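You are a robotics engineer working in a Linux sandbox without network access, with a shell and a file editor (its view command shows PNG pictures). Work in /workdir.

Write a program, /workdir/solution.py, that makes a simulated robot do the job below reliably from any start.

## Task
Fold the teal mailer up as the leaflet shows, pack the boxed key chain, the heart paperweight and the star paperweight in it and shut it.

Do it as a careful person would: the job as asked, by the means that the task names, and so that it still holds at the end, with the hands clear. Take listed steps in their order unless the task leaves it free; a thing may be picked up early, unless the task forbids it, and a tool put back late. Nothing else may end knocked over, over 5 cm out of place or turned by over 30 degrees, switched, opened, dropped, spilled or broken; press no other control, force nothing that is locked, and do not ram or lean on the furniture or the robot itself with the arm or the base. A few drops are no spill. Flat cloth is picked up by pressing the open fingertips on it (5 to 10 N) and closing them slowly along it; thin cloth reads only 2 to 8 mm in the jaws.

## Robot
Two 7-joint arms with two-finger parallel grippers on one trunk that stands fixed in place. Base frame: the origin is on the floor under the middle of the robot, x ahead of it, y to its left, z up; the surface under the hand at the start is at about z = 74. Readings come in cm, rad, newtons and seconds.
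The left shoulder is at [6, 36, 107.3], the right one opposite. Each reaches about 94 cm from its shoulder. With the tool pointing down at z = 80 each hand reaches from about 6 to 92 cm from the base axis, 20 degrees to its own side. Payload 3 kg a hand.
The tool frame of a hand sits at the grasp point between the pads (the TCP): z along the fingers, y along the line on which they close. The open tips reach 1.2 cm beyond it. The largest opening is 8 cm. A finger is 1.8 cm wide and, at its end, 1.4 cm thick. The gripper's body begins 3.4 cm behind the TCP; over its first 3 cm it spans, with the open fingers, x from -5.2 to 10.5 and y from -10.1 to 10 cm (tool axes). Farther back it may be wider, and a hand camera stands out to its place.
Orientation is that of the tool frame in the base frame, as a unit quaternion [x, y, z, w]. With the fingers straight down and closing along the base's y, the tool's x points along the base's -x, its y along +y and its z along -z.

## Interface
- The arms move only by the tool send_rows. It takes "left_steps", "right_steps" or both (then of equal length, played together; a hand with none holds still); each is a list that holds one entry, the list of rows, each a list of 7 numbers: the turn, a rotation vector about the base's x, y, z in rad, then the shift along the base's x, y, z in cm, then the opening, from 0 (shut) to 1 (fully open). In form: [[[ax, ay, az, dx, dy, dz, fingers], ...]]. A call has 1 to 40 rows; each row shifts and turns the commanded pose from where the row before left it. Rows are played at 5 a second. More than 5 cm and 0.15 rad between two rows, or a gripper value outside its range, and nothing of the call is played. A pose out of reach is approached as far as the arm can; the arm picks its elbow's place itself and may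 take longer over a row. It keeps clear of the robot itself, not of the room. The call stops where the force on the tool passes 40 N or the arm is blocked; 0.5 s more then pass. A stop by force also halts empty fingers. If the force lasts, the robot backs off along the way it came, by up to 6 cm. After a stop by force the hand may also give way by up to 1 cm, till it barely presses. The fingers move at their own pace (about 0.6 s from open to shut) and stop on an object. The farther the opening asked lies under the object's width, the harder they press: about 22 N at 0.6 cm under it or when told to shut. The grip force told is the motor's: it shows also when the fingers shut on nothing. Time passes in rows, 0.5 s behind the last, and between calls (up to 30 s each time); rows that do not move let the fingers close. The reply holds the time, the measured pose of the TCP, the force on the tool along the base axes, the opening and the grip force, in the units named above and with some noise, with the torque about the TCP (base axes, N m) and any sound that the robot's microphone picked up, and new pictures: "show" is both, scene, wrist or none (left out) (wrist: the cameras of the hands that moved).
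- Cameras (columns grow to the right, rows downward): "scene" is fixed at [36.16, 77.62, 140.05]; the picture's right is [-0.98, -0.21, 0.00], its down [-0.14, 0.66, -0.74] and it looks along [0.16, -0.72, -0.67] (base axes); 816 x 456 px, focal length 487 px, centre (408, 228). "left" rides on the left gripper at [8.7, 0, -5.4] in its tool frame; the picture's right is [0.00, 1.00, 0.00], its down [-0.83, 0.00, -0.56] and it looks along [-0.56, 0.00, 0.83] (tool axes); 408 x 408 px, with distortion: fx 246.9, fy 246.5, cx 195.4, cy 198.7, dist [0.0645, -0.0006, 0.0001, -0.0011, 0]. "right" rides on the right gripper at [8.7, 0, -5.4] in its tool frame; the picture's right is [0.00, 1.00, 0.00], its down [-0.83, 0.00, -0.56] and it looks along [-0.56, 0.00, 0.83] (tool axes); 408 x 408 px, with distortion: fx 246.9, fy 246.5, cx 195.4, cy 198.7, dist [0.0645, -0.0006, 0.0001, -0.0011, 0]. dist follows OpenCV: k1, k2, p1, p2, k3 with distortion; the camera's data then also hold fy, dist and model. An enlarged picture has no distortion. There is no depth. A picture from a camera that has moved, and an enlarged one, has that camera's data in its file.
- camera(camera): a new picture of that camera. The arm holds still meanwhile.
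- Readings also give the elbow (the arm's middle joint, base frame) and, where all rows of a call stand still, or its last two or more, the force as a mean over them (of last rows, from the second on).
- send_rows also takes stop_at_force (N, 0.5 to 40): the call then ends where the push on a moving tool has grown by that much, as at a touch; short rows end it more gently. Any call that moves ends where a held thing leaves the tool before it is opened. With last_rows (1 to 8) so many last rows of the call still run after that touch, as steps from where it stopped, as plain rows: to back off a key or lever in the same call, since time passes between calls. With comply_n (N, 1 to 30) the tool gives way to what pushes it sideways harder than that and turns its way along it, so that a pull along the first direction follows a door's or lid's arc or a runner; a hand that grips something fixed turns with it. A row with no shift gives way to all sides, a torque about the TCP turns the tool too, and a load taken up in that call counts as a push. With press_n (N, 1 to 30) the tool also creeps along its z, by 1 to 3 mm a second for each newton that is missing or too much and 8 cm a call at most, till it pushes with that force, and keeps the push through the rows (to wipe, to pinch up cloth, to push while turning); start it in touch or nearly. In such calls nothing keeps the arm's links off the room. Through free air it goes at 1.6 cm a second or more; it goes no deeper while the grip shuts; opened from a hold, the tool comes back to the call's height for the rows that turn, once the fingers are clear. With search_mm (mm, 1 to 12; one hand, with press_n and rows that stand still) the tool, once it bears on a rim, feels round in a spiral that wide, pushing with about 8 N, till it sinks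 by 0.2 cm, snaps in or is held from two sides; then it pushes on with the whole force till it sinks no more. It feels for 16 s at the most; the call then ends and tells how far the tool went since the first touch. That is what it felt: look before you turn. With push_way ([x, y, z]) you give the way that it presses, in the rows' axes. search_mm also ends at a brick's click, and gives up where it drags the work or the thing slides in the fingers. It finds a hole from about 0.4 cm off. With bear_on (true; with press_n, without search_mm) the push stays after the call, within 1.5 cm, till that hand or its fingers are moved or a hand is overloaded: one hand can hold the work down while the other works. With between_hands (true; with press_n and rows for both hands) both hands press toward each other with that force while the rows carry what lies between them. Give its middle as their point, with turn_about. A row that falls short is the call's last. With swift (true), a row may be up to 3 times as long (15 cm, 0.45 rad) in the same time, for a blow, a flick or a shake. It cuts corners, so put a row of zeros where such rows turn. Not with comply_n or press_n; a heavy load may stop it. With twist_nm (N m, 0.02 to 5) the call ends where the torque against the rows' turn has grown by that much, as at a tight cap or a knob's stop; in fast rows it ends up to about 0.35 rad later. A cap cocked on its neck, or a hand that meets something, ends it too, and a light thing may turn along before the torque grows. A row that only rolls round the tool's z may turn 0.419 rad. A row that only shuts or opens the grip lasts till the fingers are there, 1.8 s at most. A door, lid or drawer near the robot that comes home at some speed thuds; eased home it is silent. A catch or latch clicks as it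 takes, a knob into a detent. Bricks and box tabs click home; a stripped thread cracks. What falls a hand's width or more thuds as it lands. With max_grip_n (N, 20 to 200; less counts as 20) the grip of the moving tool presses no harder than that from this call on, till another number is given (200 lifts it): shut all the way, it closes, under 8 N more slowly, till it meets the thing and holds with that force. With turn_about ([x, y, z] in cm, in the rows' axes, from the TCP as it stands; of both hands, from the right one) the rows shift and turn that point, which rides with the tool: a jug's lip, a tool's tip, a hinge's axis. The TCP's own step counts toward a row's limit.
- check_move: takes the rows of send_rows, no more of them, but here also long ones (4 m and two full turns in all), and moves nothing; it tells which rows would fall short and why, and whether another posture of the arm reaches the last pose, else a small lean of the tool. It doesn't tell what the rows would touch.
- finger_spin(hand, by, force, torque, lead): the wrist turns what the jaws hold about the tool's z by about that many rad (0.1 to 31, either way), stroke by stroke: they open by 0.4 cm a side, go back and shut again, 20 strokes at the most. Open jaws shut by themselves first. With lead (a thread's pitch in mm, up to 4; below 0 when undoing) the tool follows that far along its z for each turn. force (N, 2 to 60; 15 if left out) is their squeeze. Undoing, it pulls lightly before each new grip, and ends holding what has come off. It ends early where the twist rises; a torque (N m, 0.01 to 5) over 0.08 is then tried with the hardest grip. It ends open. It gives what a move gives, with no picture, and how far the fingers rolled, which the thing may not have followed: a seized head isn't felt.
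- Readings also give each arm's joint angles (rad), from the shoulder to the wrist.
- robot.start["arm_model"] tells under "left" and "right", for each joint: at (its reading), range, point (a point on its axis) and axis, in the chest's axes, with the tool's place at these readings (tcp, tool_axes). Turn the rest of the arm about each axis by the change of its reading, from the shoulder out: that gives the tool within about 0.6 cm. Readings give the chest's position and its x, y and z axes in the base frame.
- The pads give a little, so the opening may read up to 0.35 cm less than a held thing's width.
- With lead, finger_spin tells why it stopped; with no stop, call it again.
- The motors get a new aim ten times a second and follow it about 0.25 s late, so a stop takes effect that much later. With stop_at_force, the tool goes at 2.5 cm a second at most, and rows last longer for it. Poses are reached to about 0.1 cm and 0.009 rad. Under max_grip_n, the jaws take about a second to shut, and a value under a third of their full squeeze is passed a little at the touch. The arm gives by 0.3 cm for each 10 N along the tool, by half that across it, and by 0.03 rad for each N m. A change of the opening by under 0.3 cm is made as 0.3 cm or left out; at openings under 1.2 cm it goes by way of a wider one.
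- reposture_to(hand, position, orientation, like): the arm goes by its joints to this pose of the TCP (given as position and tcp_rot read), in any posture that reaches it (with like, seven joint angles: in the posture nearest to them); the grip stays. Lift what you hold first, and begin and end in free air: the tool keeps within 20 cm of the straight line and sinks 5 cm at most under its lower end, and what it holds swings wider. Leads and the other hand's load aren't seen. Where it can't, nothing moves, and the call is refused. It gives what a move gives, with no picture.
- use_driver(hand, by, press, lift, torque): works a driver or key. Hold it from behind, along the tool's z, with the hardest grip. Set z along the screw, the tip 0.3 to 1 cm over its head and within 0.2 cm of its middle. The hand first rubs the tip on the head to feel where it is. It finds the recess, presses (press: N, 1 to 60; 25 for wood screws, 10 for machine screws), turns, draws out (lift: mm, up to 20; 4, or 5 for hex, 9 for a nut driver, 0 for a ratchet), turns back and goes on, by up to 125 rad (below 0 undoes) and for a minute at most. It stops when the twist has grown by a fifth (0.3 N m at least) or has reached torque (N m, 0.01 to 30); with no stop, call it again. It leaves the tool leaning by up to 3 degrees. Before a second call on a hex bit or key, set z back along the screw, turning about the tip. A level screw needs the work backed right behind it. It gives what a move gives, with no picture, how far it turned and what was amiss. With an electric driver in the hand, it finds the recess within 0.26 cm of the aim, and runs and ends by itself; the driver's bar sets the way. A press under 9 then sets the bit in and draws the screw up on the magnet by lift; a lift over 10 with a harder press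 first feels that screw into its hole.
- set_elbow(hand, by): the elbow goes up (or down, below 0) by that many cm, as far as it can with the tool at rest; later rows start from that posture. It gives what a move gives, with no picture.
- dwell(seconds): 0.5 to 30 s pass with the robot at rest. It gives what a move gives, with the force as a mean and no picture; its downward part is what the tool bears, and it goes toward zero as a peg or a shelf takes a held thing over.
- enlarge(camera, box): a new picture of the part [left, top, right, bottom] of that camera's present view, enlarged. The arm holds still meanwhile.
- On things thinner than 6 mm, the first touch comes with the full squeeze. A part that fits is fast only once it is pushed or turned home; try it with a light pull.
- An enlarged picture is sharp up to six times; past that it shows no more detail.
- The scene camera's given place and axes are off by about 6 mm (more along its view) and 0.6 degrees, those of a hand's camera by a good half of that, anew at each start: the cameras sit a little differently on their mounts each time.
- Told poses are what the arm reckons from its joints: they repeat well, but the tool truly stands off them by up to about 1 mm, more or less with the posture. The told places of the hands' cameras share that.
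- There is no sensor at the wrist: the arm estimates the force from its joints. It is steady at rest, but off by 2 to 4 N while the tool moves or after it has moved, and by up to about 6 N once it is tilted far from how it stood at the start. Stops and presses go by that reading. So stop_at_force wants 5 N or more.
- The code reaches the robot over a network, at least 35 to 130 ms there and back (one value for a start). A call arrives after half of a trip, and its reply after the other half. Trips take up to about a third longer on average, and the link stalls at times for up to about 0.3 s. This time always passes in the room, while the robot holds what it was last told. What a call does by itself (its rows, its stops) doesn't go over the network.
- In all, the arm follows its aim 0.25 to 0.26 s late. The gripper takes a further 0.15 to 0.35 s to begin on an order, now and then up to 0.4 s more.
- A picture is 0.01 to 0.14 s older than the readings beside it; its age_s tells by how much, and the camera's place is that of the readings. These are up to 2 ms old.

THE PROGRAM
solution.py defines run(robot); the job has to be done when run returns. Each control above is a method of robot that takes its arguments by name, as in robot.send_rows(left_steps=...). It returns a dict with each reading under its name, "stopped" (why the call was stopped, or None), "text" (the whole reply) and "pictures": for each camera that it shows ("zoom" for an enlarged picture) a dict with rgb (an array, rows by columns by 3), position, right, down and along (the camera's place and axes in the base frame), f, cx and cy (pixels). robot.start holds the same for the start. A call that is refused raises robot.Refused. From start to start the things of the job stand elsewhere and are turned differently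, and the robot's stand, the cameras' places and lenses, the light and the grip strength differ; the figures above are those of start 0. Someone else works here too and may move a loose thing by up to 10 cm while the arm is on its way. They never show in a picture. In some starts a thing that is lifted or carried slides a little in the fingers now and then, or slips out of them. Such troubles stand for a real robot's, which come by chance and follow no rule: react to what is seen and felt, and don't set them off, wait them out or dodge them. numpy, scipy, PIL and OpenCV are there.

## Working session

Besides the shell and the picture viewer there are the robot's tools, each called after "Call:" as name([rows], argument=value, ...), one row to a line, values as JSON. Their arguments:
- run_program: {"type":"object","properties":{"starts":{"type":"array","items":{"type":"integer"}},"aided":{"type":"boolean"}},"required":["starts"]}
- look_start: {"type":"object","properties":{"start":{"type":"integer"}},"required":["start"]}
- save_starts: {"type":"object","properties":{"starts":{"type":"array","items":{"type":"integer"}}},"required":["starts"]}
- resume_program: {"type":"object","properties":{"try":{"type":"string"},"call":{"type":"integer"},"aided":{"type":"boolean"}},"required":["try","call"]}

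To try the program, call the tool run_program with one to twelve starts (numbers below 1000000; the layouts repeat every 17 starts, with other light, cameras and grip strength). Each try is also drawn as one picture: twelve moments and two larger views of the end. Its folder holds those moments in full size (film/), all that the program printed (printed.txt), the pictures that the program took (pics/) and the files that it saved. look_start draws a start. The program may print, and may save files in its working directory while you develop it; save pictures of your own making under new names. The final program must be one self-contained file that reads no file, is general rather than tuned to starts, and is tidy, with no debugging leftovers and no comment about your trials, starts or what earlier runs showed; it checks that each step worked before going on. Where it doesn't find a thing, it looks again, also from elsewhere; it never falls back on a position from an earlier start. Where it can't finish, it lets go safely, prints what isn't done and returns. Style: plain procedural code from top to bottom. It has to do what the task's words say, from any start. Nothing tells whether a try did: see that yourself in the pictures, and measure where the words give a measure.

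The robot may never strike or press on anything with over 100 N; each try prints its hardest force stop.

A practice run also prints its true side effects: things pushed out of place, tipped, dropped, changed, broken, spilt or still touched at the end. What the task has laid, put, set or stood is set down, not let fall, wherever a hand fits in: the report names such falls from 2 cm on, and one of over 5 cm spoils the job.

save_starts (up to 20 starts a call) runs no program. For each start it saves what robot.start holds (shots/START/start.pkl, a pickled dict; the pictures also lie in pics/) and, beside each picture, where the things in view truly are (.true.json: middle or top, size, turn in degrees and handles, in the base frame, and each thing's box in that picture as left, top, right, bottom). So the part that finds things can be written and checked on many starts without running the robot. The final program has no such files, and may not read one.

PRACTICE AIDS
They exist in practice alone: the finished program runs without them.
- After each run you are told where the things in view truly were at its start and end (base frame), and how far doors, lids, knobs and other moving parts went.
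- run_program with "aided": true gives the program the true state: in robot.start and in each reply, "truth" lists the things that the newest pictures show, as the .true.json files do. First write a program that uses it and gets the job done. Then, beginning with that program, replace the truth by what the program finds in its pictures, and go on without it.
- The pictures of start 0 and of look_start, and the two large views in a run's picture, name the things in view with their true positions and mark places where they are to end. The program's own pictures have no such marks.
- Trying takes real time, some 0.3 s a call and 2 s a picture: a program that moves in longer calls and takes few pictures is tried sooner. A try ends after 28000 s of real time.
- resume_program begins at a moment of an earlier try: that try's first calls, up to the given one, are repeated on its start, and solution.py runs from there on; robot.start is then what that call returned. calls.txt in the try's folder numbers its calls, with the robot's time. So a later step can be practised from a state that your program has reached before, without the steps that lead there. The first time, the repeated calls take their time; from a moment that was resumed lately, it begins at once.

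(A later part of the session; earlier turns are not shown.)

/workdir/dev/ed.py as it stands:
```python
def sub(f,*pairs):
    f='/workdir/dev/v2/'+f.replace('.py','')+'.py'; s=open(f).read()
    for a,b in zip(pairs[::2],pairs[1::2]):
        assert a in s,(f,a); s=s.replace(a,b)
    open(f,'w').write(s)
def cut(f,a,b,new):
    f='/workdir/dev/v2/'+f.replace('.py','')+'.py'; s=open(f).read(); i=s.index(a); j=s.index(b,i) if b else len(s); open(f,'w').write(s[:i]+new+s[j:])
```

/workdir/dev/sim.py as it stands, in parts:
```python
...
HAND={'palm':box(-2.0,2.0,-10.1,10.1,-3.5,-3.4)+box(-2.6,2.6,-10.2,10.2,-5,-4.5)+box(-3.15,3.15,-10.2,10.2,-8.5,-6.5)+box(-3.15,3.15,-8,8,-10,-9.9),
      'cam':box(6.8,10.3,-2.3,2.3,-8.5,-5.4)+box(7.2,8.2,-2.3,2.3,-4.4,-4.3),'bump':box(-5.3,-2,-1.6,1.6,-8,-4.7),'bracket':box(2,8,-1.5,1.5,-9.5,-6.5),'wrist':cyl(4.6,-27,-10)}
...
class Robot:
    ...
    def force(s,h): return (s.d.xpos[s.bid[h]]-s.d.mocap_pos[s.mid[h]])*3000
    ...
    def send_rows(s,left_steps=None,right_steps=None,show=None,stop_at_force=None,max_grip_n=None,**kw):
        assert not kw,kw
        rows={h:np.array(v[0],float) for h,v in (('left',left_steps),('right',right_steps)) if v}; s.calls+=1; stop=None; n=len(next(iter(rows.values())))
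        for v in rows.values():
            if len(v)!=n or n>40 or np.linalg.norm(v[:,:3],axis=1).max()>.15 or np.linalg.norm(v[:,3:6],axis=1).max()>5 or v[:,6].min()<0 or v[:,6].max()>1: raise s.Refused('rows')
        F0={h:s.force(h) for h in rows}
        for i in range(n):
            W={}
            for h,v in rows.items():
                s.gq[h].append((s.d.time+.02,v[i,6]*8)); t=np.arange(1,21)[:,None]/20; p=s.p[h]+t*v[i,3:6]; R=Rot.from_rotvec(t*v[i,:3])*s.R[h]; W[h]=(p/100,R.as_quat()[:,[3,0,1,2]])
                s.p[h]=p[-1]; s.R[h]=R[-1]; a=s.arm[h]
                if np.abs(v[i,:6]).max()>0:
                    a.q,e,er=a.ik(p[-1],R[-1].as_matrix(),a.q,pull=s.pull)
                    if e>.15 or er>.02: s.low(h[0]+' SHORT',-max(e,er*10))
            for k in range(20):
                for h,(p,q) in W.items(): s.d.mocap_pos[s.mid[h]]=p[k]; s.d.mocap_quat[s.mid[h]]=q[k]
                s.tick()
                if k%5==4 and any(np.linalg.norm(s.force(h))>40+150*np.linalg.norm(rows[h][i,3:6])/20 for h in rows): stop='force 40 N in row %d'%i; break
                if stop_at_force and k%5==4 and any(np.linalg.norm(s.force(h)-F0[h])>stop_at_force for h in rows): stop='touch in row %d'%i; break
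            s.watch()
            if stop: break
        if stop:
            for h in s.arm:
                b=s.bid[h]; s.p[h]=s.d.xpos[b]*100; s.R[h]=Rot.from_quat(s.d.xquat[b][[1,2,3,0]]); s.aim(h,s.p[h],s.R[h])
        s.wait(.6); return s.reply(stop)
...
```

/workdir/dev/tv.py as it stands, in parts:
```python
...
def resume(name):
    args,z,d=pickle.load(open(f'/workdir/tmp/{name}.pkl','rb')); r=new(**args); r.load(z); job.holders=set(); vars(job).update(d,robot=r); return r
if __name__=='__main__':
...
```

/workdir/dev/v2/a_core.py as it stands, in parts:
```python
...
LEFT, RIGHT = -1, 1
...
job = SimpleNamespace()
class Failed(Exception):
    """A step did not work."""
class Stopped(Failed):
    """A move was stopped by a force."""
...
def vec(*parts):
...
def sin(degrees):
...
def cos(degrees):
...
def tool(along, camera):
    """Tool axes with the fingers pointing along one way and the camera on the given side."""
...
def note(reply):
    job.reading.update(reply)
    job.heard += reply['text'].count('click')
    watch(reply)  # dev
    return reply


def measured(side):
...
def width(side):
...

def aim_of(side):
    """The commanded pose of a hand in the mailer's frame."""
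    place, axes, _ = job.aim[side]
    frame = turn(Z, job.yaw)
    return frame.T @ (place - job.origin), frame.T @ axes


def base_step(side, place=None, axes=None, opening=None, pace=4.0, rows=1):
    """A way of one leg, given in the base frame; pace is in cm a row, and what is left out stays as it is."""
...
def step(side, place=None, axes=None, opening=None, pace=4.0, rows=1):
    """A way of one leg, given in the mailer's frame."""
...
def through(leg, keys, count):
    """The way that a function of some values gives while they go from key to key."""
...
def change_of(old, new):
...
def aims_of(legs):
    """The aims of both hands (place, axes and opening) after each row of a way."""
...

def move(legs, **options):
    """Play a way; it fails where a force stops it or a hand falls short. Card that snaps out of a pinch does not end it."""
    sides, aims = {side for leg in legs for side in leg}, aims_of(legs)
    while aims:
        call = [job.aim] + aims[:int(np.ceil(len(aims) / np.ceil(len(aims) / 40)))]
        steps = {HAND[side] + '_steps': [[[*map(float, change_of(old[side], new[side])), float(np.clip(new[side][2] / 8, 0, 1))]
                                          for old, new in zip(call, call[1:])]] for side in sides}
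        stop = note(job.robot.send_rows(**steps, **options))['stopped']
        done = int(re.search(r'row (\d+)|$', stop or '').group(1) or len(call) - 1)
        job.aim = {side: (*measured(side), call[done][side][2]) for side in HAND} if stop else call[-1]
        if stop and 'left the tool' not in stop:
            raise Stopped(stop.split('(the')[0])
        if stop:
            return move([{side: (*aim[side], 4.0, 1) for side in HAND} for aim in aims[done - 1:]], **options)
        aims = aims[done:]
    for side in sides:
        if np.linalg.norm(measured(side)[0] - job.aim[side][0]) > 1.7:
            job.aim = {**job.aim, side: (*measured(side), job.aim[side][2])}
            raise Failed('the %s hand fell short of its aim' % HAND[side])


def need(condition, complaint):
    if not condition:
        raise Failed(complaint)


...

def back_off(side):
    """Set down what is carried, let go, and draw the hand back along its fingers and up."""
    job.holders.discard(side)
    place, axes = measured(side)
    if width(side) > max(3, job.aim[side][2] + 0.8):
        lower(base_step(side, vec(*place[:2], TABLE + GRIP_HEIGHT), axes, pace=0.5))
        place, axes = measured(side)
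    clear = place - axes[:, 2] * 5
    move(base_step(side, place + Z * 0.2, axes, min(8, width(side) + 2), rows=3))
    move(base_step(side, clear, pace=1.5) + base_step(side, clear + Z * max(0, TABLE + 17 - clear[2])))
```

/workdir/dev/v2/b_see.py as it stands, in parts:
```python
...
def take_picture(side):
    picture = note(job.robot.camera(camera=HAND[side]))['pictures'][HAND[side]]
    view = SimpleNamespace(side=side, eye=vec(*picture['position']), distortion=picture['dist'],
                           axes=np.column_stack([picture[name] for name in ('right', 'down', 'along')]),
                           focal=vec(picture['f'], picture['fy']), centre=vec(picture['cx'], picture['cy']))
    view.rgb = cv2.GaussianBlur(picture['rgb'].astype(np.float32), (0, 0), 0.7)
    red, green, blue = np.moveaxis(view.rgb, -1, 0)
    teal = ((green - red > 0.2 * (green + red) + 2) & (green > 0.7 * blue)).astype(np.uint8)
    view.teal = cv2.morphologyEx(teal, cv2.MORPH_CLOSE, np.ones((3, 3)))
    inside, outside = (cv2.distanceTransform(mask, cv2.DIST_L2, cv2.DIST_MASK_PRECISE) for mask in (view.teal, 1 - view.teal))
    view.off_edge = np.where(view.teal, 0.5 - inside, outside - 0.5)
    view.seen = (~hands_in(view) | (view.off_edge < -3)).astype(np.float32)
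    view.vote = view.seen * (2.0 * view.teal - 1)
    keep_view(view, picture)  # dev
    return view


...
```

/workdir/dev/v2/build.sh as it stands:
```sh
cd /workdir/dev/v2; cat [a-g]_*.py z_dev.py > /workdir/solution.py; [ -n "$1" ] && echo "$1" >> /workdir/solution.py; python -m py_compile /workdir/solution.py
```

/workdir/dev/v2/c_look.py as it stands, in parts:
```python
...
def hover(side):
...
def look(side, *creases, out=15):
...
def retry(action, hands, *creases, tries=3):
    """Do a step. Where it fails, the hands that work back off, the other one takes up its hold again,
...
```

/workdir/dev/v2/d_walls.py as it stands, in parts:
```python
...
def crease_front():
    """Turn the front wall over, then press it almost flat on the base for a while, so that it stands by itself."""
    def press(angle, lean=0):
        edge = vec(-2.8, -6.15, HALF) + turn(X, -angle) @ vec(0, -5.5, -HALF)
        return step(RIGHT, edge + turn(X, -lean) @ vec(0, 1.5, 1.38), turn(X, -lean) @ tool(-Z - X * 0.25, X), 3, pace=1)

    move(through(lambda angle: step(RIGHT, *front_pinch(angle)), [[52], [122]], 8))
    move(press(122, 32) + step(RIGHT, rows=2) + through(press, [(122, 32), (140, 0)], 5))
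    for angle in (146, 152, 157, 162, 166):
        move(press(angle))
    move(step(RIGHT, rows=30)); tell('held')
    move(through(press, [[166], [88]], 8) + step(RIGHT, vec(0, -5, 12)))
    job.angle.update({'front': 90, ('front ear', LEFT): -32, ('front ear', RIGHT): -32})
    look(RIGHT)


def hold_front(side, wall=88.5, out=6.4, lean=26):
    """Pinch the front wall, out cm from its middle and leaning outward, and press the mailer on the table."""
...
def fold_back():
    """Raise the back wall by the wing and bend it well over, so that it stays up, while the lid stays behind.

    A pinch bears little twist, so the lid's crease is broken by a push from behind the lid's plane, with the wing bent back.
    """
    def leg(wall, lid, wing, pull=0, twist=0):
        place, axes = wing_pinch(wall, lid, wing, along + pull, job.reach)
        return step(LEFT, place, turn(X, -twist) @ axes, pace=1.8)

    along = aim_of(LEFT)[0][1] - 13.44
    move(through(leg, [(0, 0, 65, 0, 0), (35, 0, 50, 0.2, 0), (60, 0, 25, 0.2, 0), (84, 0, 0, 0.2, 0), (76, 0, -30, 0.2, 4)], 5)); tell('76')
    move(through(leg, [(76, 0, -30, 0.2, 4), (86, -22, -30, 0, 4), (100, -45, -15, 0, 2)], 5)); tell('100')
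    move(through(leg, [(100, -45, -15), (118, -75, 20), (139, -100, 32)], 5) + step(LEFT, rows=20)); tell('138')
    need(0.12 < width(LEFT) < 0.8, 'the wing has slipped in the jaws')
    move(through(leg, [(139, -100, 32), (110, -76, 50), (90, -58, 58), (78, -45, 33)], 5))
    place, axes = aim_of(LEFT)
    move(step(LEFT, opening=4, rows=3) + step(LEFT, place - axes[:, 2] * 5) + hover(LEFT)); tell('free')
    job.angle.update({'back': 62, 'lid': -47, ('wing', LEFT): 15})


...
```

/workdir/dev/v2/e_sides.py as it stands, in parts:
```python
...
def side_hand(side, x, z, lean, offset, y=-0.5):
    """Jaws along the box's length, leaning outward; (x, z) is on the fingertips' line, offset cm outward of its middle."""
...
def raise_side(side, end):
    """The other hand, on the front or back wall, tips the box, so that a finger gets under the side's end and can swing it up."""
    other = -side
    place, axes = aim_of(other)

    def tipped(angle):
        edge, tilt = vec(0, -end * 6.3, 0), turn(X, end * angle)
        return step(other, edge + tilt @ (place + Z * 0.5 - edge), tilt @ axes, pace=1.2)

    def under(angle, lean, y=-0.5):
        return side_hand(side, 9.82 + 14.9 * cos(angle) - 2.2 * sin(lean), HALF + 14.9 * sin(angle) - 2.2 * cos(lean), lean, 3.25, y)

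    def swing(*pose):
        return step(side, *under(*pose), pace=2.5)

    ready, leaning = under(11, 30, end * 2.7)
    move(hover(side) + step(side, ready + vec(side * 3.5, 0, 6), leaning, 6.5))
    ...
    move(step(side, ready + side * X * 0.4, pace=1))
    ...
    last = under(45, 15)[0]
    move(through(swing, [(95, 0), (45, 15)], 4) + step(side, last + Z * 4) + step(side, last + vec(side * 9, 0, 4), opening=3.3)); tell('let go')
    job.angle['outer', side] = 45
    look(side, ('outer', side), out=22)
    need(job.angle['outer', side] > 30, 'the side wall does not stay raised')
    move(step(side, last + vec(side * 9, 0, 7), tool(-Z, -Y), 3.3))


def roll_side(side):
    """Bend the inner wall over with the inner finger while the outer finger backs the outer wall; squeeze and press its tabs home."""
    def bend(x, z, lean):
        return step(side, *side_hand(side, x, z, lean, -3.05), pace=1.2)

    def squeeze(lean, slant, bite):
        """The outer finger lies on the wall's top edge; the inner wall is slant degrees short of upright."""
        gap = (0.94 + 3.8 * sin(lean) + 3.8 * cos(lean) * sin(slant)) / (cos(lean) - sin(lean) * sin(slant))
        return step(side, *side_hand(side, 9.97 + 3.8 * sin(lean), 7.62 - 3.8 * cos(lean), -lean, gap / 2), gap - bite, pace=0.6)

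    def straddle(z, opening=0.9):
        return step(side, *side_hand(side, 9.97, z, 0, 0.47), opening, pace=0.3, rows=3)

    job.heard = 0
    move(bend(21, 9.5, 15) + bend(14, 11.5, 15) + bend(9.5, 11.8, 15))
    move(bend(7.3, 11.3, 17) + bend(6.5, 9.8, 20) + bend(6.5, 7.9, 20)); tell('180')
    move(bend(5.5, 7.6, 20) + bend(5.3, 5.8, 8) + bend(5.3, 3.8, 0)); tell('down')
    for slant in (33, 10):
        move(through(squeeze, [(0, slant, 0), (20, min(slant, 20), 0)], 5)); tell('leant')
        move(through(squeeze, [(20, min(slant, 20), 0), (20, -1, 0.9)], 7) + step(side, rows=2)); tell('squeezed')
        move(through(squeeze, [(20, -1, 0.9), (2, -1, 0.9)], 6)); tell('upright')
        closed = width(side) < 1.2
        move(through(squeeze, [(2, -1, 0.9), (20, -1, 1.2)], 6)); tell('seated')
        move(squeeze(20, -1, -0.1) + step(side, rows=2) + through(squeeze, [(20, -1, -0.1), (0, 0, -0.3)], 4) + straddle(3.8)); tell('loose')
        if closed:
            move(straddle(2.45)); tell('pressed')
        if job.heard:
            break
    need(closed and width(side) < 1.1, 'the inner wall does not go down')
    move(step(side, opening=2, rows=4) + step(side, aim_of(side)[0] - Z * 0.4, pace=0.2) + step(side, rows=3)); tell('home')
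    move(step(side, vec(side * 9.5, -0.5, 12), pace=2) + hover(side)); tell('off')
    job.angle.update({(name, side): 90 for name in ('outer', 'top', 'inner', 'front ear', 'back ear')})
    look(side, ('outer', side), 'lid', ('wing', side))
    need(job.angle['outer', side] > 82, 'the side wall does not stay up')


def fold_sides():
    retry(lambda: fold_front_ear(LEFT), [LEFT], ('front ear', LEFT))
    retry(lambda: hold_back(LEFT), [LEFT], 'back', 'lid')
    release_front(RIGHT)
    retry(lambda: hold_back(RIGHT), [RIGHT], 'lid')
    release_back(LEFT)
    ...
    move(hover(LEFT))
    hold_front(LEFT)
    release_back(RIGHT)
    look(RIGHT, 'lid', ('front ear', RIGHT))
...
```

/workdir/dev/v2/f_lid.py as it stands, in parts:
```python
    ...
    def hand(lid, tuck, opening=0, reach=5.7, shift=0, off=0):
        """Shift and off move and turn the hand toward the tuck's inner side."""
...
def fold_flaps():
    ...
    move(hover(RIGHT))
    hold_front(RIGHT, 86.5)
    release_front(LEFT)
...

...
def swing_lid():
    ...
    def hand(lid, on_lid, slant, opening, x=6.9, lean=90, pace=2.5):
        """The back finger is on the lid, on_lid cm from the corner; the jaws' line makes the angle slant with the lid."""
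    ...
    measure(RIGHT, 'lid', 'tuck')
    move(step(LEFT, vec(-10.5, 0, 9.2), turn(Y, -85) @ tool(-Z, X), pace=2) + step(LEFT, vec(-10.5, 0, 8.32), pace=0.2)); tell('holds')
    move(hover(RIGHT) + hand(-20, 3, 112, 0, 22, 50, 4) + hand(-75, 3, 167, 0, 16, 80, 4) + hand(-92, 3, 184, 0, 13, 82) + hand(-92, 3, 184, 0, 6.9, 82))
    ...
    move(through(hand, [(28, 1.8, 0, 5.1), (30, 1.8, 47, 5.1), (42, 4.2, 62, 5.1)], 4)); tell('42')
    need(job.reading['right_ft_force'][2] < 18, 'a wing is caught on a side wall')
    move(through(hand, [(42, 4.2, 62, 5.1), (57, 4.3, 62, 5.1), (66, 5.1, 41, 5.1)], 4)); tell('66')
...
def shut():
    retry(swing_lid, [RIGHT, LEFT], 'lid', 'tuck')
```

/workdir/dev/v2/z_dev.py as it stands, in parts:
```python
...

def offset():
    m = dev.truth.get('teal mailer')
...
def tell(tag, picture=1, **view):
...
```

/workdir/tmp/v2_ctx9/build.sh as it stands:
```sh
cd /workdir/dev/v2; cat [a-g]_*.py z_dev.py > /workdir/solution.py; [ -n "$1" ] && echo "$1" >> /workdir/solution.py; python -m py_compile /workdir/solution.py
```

```bash
cd /workdir/dev; python - <<'E'
from ed import *
cut('a_core','def move(legs','def need(','''def move(legs, jolts=0, **options):
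    """Play a way. It fails where a hand falls short, or where a force stops it more often than jolts allows.

    Card that snaps out of a pinch stops a call too. Any stop takes the press off both hands, so they take it up again.
    """
    sides, aims = {side for leg in legs for side in leg}, aims_of(legs)
    goal = aims[-1]
    while aims:
        call = [job.aim] + aims[:int(np.ceil(len(aims) / np.ceil(len(aims) / 40)))]
        steps = {HAND[side] + '_steps': [[[*map(float, change_of(old[side], new[side])), float(np.clip(new[side][2] / 8, 0, 1))]
                                          for old, new in zip(call, call[1:])]] for side in sides}
        reply = note(job.robot.send_rows(**steps, **options))
        stop = reply['stopped'] or ''
        done = int(np.clip(int(re.search(r'row (\\d+)|$', stop).group(1) or 40), 1, len(call) - 1))
        job.aim = {side: (*measured(side), aim[2]) if stop or HAND[side] + ' hand out of reach' in reply['text'] else aim
                   for side, aim in call[done].items()}
        if stop:
            jolts -= 'left the tool' not in stop
            if jolts < 0:
                raise Stopped(stop.split(' (the')[0])
            for side in sorted(HAND, key=lambda side: side in sides):
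                move(base_step(side, *call[done][side], pace=1 if side in sides else 0.15), jolts)
        aims = aims[done:]
    for side in sides:
        if np.linalg.norm(measured(side)[0] - goal[side][0]) > 1.7:
            job.aim = {**job.aim, side: (*measured(side), job.aim[side][2])}
            raise Failed('the %s hand fell short of its aim' % HAND[side])


def work(legs):
    """Play a way on which fingers slide over the card, which may jolt the force over its limit."""
    move(legs, jolts=2)


def trim_aim(side):
    """After a stop the commanded pose is known only roughly; in free air the measured pose corrects it."""
    place, axes, opening = job.aim[side]
    error, play = change_of(job.aim[side], measured(side)), np.repeat([0.009, 0.14], 3)
    error -= np.clip(error, -play, play)
    job.aim = {**job.aim, side: (place + error[3:], cv2.Rodrigues(error[:3])[0] @ axes, opening)}


''')
sub('a_core',"def aim_of(side):","def lift_on(side):\n    \"\"\"The upward force on a hand.\"\"\"\n    return job.reading[HAND[side] + '_ft_force'][2]\n\n\ndef aim_of(side):",
"def back_off(side):",'''def bear_down(side, force):
    """Lower a hand that is just over the mailer till it presses it on the table with about that force."""
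    free = lift_on(side)
    for _ in range(10):
        lack = force - (lift_on(side) - free)
        if lack < 3:
            return
        move(step(side, aim_of(side)[0] - Z * lack / 90, pace=0.1))
    raise Failed('the %s hand does not bear on the mailer' % HAND[side])


def back_off(side):''')
sub('b_see',"    view = SimpleNamespace(side=side,","    trim_aim(side)\n    view = SimpleNamespace(side=side,")
cut('e_sides','def roll_side','def fold_sides','''def roll_side(side):
    """Bend the inner wall over with the inner finger while the outer finger backs the outer wall; squeeze and press its tabs home.

    The tabs drag on the base and lock there, unless the jaws lean inward as they squeeze.
    """
    def bend(x, z, lean):
        return step(side, *side_hand(side, x, z, lean, -3.3), 3.8, pace=1.2)

    def squeeze(lean, slant, bite):
        """The outer finger lies on the wall's top edge; the inner wall is slant degrees short of upright."""
        gap = (0.94 + 3.8 * sin(lean) + 3.8 * cos(lean) * sin(slant)) / (cos(lean) - sin(lean) * sin(slant))
        return step(side, *side_hand(side, 9.97 + 3.8 * sin(lean), 7.62 - 3.8 * cos(lean), -lean, gap / 2), gap - bite, pace=0.6)

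    def straddle(z, opening):
        return step(side, *side_hand(side, 9.5, z, 0, 0), opening, pace=0.3, rows=3)

    def seat_tabs(slant):
        work(through(squeeze, [(0, slant, 0), (20, min(slant, 20), 0)], 5)); tell('leant')
        work(through(squeeze, [(20, min(slant, 20), 0), (20, -1, 0.9)], 7) + step(side, rows=2)); tell('squeezed')
        if job.clicks:
            return
        work(through(squeeze, [(20, -1, 0.9), (2, -1, 0.9)], 6)); tell('upright')
        closed = width(side) < 1.3
        work(through(squeeze, [(2, -1, 0.9), (20, -1, 1.2)], 6)); tell('seated')
        if job.clicks:
            return
        work(squeeze(20, -1, -0.1) + step(side, rows=2) + through(squeeze, [(20, -1, -0.1), (0, 0, -0.3)], 4) + straddle(3.8, 0.9)); tell('loose')
        if closed:
            work(straddle(2.6, 0.9)); tell('pressed')

    job.clicks = 0
    work(bend(21, 9.5, 15) + bend(14, 11.5, 15) + bend(9.5, 11.8, 15))
    work(bend(7.3, 11.3, 17) + bend(6.5, 9.8, 20) + bend(6.5, 7.9, 20)); tell('180')
    work(bend(5.5, 7.6, 20) + bend(5.3, 5.8, 8) + bend(5.3, 3.8, 0)); tell('down')
    for slant in (33, 10, 10):
        if not job.clicks:
            seat_tabs(slant)
    need(job.clicks, 'the tabs do not click into their slots')
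    work(step(side, opening=3.2, rows=4) + straddle(3.6, 3.2) + straddle(2.15, 3.2) + step(side, rows=3)); tell('home')
    work(step(side, vec(side * 9.5, -0.5, 12), pace=2) + hover(side)); tell('off')
    job.angle.update({(name, side): 90 for name in ('outer', 'top', 'inner', 'front ear', 'back ear')})
    look(side, ('outer', side), 'lid', ('wing', side))
    need(job.angle['outer', side] > 82, 'the side wall does not stay up')


''')
sub('e_sides',"opening=3.3)); tell('let go')","opening=3.8)); tell('let go')","tool(-Z, -Y), 3.3))","tool(-Z, -Y), 3.8))",
"    job.angle['outer', side] = 45\n    look(side, ('outer', side), out=22)\n","    job.angle['outer', side], origin = 45, job.origin\n    look(side, ('outer', side), out=22)\n    job.origin = origin  # this view shows too little of the box itself to place it\n",
"    hold_front(LEFT)\n","    hold_front(LEFT, lean=32)\n")
sub('a_core',"job.heard +=","job.clicks +="); sub('g_run',"job.heard","job.clicks")
sub('f_lid',"hold_front(RIGHT, 86.5)","hold_front(RIGHT)","job.reading['right_ft_force'][2]","lift_on(RIGHT)",
"step(LEFT, vec(-10.5, 0, 8.32), pace=0.2)); tell('holds')","step(LEFT, vec(-10.5, 0, 8.75), pace=0.2))\n    bear_down(LEFT, 22); tell('holds')")
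sub('d_walls',"    move(press(122, 32) + step","    work(press(122, 32) + step","        move(press(angle))","        work(press(angle))",
"    move(through(leg, [(0, 0, 65","    work(through(leg, [(0, 0, 65","    move(through(leg, [(76","    work(through(leg, [(76","    move(through(leg, [(100","    work(through(leg, [(100")
sub('z_dev',"def offset():","def offset():")
E
sed -i "s/job.holders=set(); vars/job.holders=set(); job.clicks=0; vars/" tv.py
sed -i "s/stop='force 40 N in row %d'%i/stop='force 40 N in row %d'%(i+1)/; s/stop='touch in row %d'%i/stop='touch in row %d'%(i+1)/" sim.py
grep -n "click" sim.py | cut -c1-200
(GRIP=18 timeout 560 python tv.py 5 3 6 > ../tmp/r5.txt 2>&1); grep -v '^  v0 [shb]' ../tmp/r5.txt | grep -A100 'let go' | cut -c1-170 | grep -v "gripped\|packed\| in:"
```

```text
116:            if th[i]>85 and th[i+1]>80 and th[i:i+3].sum()>268 and s.sg[i]==0: s.sg[i]=1; s.heard='heard: click, click'
#24 245 let go: d 0.1,0.1,0.2 -0/0 | lo49 lt1 li1 | L 0,0,0 w3.80 R 2,0,2 w0.72 R.palm>r lid wing:3 R.bracket>r lid wing:3
  v0 q0.94 d 0.2,-0.0,0.2 -0/0 lo49/48
#29 255 180: d 0.0,0.2,0.2 -1/0 | lid-64 lo88 lt81 li17 | L 0,0,4 w3.83 R 2,0,1 w0.71 R.palm>r lid wing:3 R.bracket>r lid wing:5 L.shank>l inner wall:7
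#30 257 down: d -0.0,0.2,0.2 -1/0 | lbe90 lo89 lt96 li50 | L 1,-0,2 w3.82 R 1,-0,1 w0.71 R.palm>r lid wing:3 R.bracket>r lid wing:3
#31 258 leant: d -0.1,0.2,0.2 -1/0 | li63 | L 1,-0,1 w4.22 R 0,-0,1 w0.71 R.palm>r lid wing:3 R.bracket>r lid wing:3 L.shank>l outer wall:1
#32 261 squeezed: d -0.1,0.2,0.1 -1/0 | lt77 li104 | L 1,-0,1 w1.88 R -0,0,-0 w0.71 R.palm>r lid wing:3 R.bracket>r lid wing:3 L.shank>l outer wall:8
#33 262 upright: d -0.1,0.2,0.2 -1/0 |  | L -1,-1,-0 w0.90 R 1,1,0 w0.71 R.palm>r lid wing:3 R.bracket>r lid wing:3 L.shank>l outer wall:12
    heard: click, click
#34 264 seated: d -0.2,0.2,0.1 -1/0 | lt91 li90 | L 1,-0,5 w1.75 R -0,1,-0 w0.71 R.palm>r lid wing:3 R.bracket>r lid wing:3 L.shank>l outer wall:16
#35 268 home: d -0.2,0.2,0.2 -1/0 |  | L 0,0,26 w3.20 R -0,-0,1 w0.70 R.palm>r lid wing:3 R.bracket>r lid wing:2 L.palm>l wall top:11
#36 270 off: d -0.2,0.2,0.2 -1/0 | rw16 | L 0,0,0 w3.20 R 0,-0,1 w0.70 R.palm>r lid wing:3 R.bracket>r lid wing:2
  v0 q0.96 d 0.0,-0.1,0.2 -0/0 lo91/90 lid-65/-63 lw22/22
#40 278 holds: d 0.0,0.1,0.2 -1/0 | B84 lid-62 | L 2,1,13 w0.28 R -1,-1,-0 w0.70 R.palm>r lid wing:3 R.bracket>r lid wing:2
  v0 q0.97 d -0.1,-0.1,0.2 0/0 lid-58/-55 rfe-36/-29
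#46 295 ear free: d -0.0,0.2,0.2 0/0 | rfe95 | L 0,2,9 w0.28 R 0,0,0 w-0.21 
  v0 q0.95 d -0.2,-0.1,0.2 0/0 rfe90/94
#50 301 lifted: d -0.2,0.8,2.9 0/23 | rfe93 ro-2 | L 0,-0,-1 w0.28 R -0,0,1 w6.51 
#52 306 down: d -0.3,0.2,0.2 1/0 | lid-58 rbe97 ro13 rt8 ri8 | L -0,0,8 w0.28 R 0,-0,-0 w6.51 R.shank>r inner wall:3
#53 310 upright: d -0.3,0.2,0.1 1/0 | rfe91 ro89 | L 0,0,8 w0.28 R 0,-0,0 w6.51 
#54 313 let go: d -0.3,0.2,0.2 1/0 | ro49 rt0 ri0 | L 0,0,7 w0.28 R 0,0,0 w3.80 
  v0 q0.82 d -0.3,-0.0,0.2 -0/0 ro49/48
#59 323 180: d -0.4,0.1,0.1 1/0 | ro88 rt82 ri16 | L -2,0,6 w0.28 R -0,-0,4 w3.84 R.shank>r inner wall:1
#60 325 down: d -0.4,0.1,0.1 1/0 | lid-56 rfe90 rbe90 rt93 ri58 | L -3,0,5 w0.28 R -1,-0,1 w3.83 
#61 326 leant: d -0.3,0.1,0.1 1/0 | rt90 ri73 | L -1,0,5 w0.28 R -1,0,1 w4.22 
#62 329 squeezed: d -0.1,0.0,0.1 -0/0 | ro90 rt75 ri105 | L 4,1,5 w0.28 R -7,-1,2 w1.88 R.shank>r outer wall:4
#63 330 upright: d -0.0,0.1,0.3 -0/1 |  | L 3,1,6 w0.28 R -4,-1,-1 w0.89 R.shank>r outer wall:5
#64 332 seated: d 0.0,0.1,0.2 -0/0 |  | L 6,1,4 w0.28 R -6,-1,2 w1.77 R.shank>r outer wall:12
#65 335 loose: d -0.1,0.0,0.2 -0/0 |  | L 3,0,4 w0.28 R -2,-0,-0 w1.00 
#66 336 pressed: d -0.1,0.0,0.1 -0/0 |  | L 3,0,4 w0.28 R -3,0,17 w1.01 R.palm>r wall top:9
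#67 338 leant: d -0.1,0.0,0.2 -0/0 |  | L 2,0,4 w0.28 R 0,0,0 w3.25 
#68 341 squeezed: d 0.0,0.0,0.2 -0/0 |  | L 4,0,4 w0.28 R -5,-1,1 w1.88 R.shank>r outer wall:5
#69 342 upright: d 0.0,0.0,0.3 -0/1 |  | L 2,1,5 w0.28 R -3,-0,-1 w0.89 R.shank>r outer wall:6
#70 344 seated: d 0.0,0.0,0.2 -0/0 | rt77 ri103 | L 5,1,4 w0.28 R -5,-1,3 w1.76 R.shank>r outer wall:13
#71 347 loose: d -0.1,0.0,0.2 -0/0 | rt74 | L 2,0,3 w0.28 R -2,-0,-0 w1.01 
#72 348 pressed: d -0.1,0.0,0.1 -0/0 |  | L 2,0,3 w0.28 R -2,0,17 w1.02 R.palm>r wall top:9
#73 350 leant: d -0.1,-0.0,0.1 -0/0 | rt79 ri91 | L 2,0,3 w0.28 R -1,0,0 w3.26 
#74 353 squeezed: d 0.0,-0.0,0.2 -1/0 | rt77 ri103 | L 4,0,3 w0.28 R -5,-1,1 w1.88 R.shank>r outer wall:5
#75 354 upright: d 0.0,-0.0,0.3 -0/1 |  | L 2,0,4 w0.28 R -2,0,-0 w0.90 R.shank>r outer wall:6
#76 356 seated: d 0.0,-0.0,0.1 -1/0 | rt79 | L 4,0,3 w0.28 R -5,-0,3 w1.76 R.shank>r outer wall:13
    heard: click, click
#77 359 loose: d -0.1,0.0,0.1 -0/0 | rt90 ri90 | L 2,0,2 w0.28 R -1,-0,0 w0.93 
#78 360 pressed: d -0.1,0.0,0.1 -0/0 |  | L 2,0,2 w0.28 R -1,0,12 w0.93 R.palm>r wall top:4
#79 364 home: d -0.1,0.0,0.1 -0/0 |  | L 1,0,2 w0.28 R -0,0,26 w3.20 R.palm>r wall top:13
#80 366 off: d -0.1,0.0,0.1 -0/0 |  | L 1,0,2 w0.28 R 0,0,0 w3.20 
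    scan ('wing', 1) 10 gain 2.9
  v0 q0.99 d -0.1,-0.1,0.1 0/0 ro91/90 lid-59/-56 rw1/4
#83 373 wing pinched: d -0.1,0.0,0.3 -0/1 | lid-53 rw8 | L 1,0,2 w0.28 R 0,0,-0 w0.28 
#87 392 wing squeezed: d -0.5,0.4,0.4 3/1 | B87 lid-56 rw159 | L -3,1,3 w0.29 R 2,0,-0 w1.29 
#88 396 wing done: d -0.2,0.0,0.1 0/0 | B84 lid-58 rw93 | L -0,-0,1 w0.28 R 0,0,0 w6.00 
  v0 q0.99 d -0.1,-0.0,0.1 0/0 lid-61/-57 rw107/92
#92 404 holds: d -0.0,0.0,0.2 0/0 | rw90 | L -0,-0,1 w0.28 R 0,0,13 w0.28 
  v0 q1.00 d 0.1,-0.1,0.2 -0/0 lid-60/-57 lw23/22
#96 416 wing pinched: d 0.1,0.1,0.2 -0/1 | lid-54 rw88 | L -1,0,-0 w0.28 R -0,0,10 w0.28 
#100 434 wing squeezed: d 0.4,0.4,0.3 -3/1 | B86 lid-56 lw162 | L -2,1,-0 w1.27 R 1,1,7 w0.28 
#101 438 wing done: d 0.2,0.2,0.2 -1/0 | B84 lw95 | L 0,0,0 w6.00 R 0,1,6 w0.28 
  v0 q0.99 d 0.0,-0.1,0.2 -1/0 lid-60/-56 lw98/94
#105 449 tuck pinched: d -0.0,0.1,0.2 -1/1 | B89 lid-34 tuck11 lw92 rw87 | L -0,-0,-0 w0.28 R 0,0,5 w0.28 R.palm>r lid wing:0
#106 454 tuck bent: d -0.0,0.1,0.1 -1/0 | lid-78 tuck122 lw88 | L -1,1,2 w0.28 R 0,0,4 w0.28 
#107 457 tuck free: d -0.0,0.1,0.1 -1/0 | B84 lid-54 tuck67 | L 0,0,0 w3.00 R 0,0,4 w0.28 
  v0 q0.98 d 0.1,-0.1,0.1 -0/0 lid-58/-54 tuck61/66
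  v0 q0.99 d 0.0,-0.1,0.1 0/0 lid-58/-54 tuck59/65
    covered 0.0
  v0 q1.00 d 0.0,-0.1,0.1 0/0 lid-59/-55 tuck58/64
  v0 q1.00 d -0.0,-0.1,0.1 0/0 lid-59/-55 tuck58/64
    covered 44.2
  v0 q1.00 d 0.0,-0.1,0.1 0/0 lid-59/-56 tuck58/64
  v0 q1.00 d 0.0,-0.1,0.1 0/0 lid-59/-56 tuck57/64
    covered 59.4
  v0 q1.00 d 0.0,-0.1,0.1 0/0 lid-59/-56 tuck57/64
  v0 q1.00 d 0.0,-0.1,0.1 0/0 lid-60/-56 tuck58/64
    covered 69.9
  v0 q1.00 d 0.0,-0.1,0.1 0/0 lid-59/-56 tuck58/64
  v0 q0.99 d -0.0,0.0,0.1 0/0 lid-59/-56 tuck58/64
  v0 q0.99 d -0.0,-0.0,0.1 0/0 lid-59/-56 tuck58/64
#179 554 holds: d -0.0,-0.0,0.1 0/0 |  | L 0,0,19 w7.00 R 0,0,0 w8.00 [l q4 1.4]
#181 563 28: d -0.0,-0.0,0.1 0/0 | B90 lid24 | L 0,0,19 w7.00 R 0,0,0 w-0.21 R.shank>lid:2
#183 568 42: d -0.0,-0.0,0.1 0/0 | B84 lid52 tuck106 | L 0,0,19 w7.00 R 0,-1,1 w5.12 R.shank>lid:1
#184 570 66: d -0.0,-0.0,0.1 0/0 | lid72 tuck102 | L 0,0,19 w7.00 R 0,-2,2 w5.16 
#186 579 pressed: d -0.0,-0.0,0.1 0/0 | F84 B90 lid91 tuck88 | L 0,0,19 w7.00 R -1,0,1 w5.10 R.shank>lid:2
#188 588 shut: d -0.0,-0.0,0.1 0/0 |  | L 0,0,0 w7.00 R 0,0,0 w5.10 
  v0 q0.90 d -0.2,0.5,0.1 -2/0 lid90/91 tuck98/88
```

```bash
cd /workdir/dev; python - <<'E'
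from ed import *
sub('e_sides',"side_hand(side, 9.97 + 3.8 * sin(lean), 7.62","side_hand(side, 9.97 + 3.3 * sin(lean), 7.62")
sub('f_lid',"retry(swing_lid, [RIGHT, LEFT], 'lid', 'tuck')","retry(swing_lid, [RIGHT, LEFT])")
E
(GRIP=18 timeout 560 python tv.py 5 3 3 > ../tmp/r5.txt 2>&1); grep -v '^  v0 [shb]' ../tmp/r5.txt | grep -A100 'let go' | cut -c1-110 | grep -v "gripped\|packed\| in:" | tail -22; cd ..; sh dev/v2/build.sh
```

```text
#50 301 lifted: d -0.2,0.8,2.9 0/23 | rfe93 ro-2 | L 0,-0,-1 w0.28 R -0,0,1 w6.51 
#52 306 down: d -0.3,0.2,0.2 1/0 | lid-58 rbe97 ro13 rt8 ri8 | L -0,0,8 w0.28 R 0,-0,-0 w6.51 R.shank>r inner 
#53 310 upright: d -0.3,0.2,0.1 1/0 | rfe91 ro89 | L 0,0,8 w0.28 R 0,-0,0 w6.51 
#54 313 let go: d -0.3,0.2,0.2 1/0 | ro49 rt0 ri0 | L 0,0,7 w0.28 R 0,0,0 w3.80 
  v0 q0.84 d -0.3,-0.0,0.2 -0/0 ro48/48
#59 323 180: d -0.4,0.1,0.1 1/0 | ro88 rt82 ri16 | L -2,0,6 w0.28 R -0,-0,4 w3.84 R.shank>r inner wall:3
#60 325 down: d -0.4,0.1,0.1 1/0 | lid-56 rfe90 rbe90 rt93 ri58 | L -3,0,5 w0.28 R -1,-0,1 w3.83 
#61 326 leant: d -0.3,0.1,0.1 0/0 | rt89 ri73 | L -1,0,5 w0.28 R -1,0,1 w4.22 
#62 329 squeezed: d -0.2,0.1,0.1 0/0 | ro90 rt76 ri104 | L 2,0,5 w0.28 R -5,-1,0 w1.88 R.shank>r outer wall:5
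#63 330 upright: d -0.1,0.1,0.2 0/1 |  | L 3,1,6 w0.28 R -4,-1,-1 w0.90 R.shank>r outer wall:5
#64 332 seated: d -0.1,0.1,0.1 0/0 |  | L 5,1,4 w0.28 R -3,-1,3 w1.76 R.shank>r outer wall:7
#65 335 loose: d -0.1,0.0,0.2 -0/0 | rt74 | L 3,0,4 w0.28 R -3,-0,-1 w1.00 
#66 336 pressed: d -0.1,0.0,0.1 -0/0 |  | L 3,0,4 w0.28 R -3,0,17 w1.02 R.palm>r wall top:9
#67 338 leant: d -0.1,-0.0,0.1 -0/0 | rt79 ri90 | L 3,0,4 w0.28 R -1,0,0 w3.26 R.palm>r wall top:3
#68 341 squeezed: d -0.1,-0.0,0.1 -0/0 | rt75 ri106 | L 2,-0,4 w0.28 R -3,-0,2 w1.87 R.shank>r outer wall:5
#69 343 upright: d -0.0,-0.0,0.2 -0/0 |  | L 2,0,4 w0.28 R -3,-0,-0 w0.89 R.shank>r outer wall:6
    heard: click, click
#70 344 seated: d -0.1,-0.0,0.1 -0/0 | rt90 ri90 | L 3,-0,3 w0.28 R -3,-0,4 w1.76 R.shank>r outer wall:14
#71 348 home: d -0.1,0.0,0.1 -0/0 |  | L 2,0,3 w0.28 R 0,-0,26 w3.20 R.palm>r wall top:13
#72 350 off: d -0.1,0.0,0.1 -0/0 |  | L 2,0,3 w0.28 R 0,0,0 w3.20 
    scan ('wing', 1) 10 gain 3.5
  v0 q0.99 d -0.0,-0.0,0.1 0/0 ro91/90 lid-59/-56 rw1/4
```

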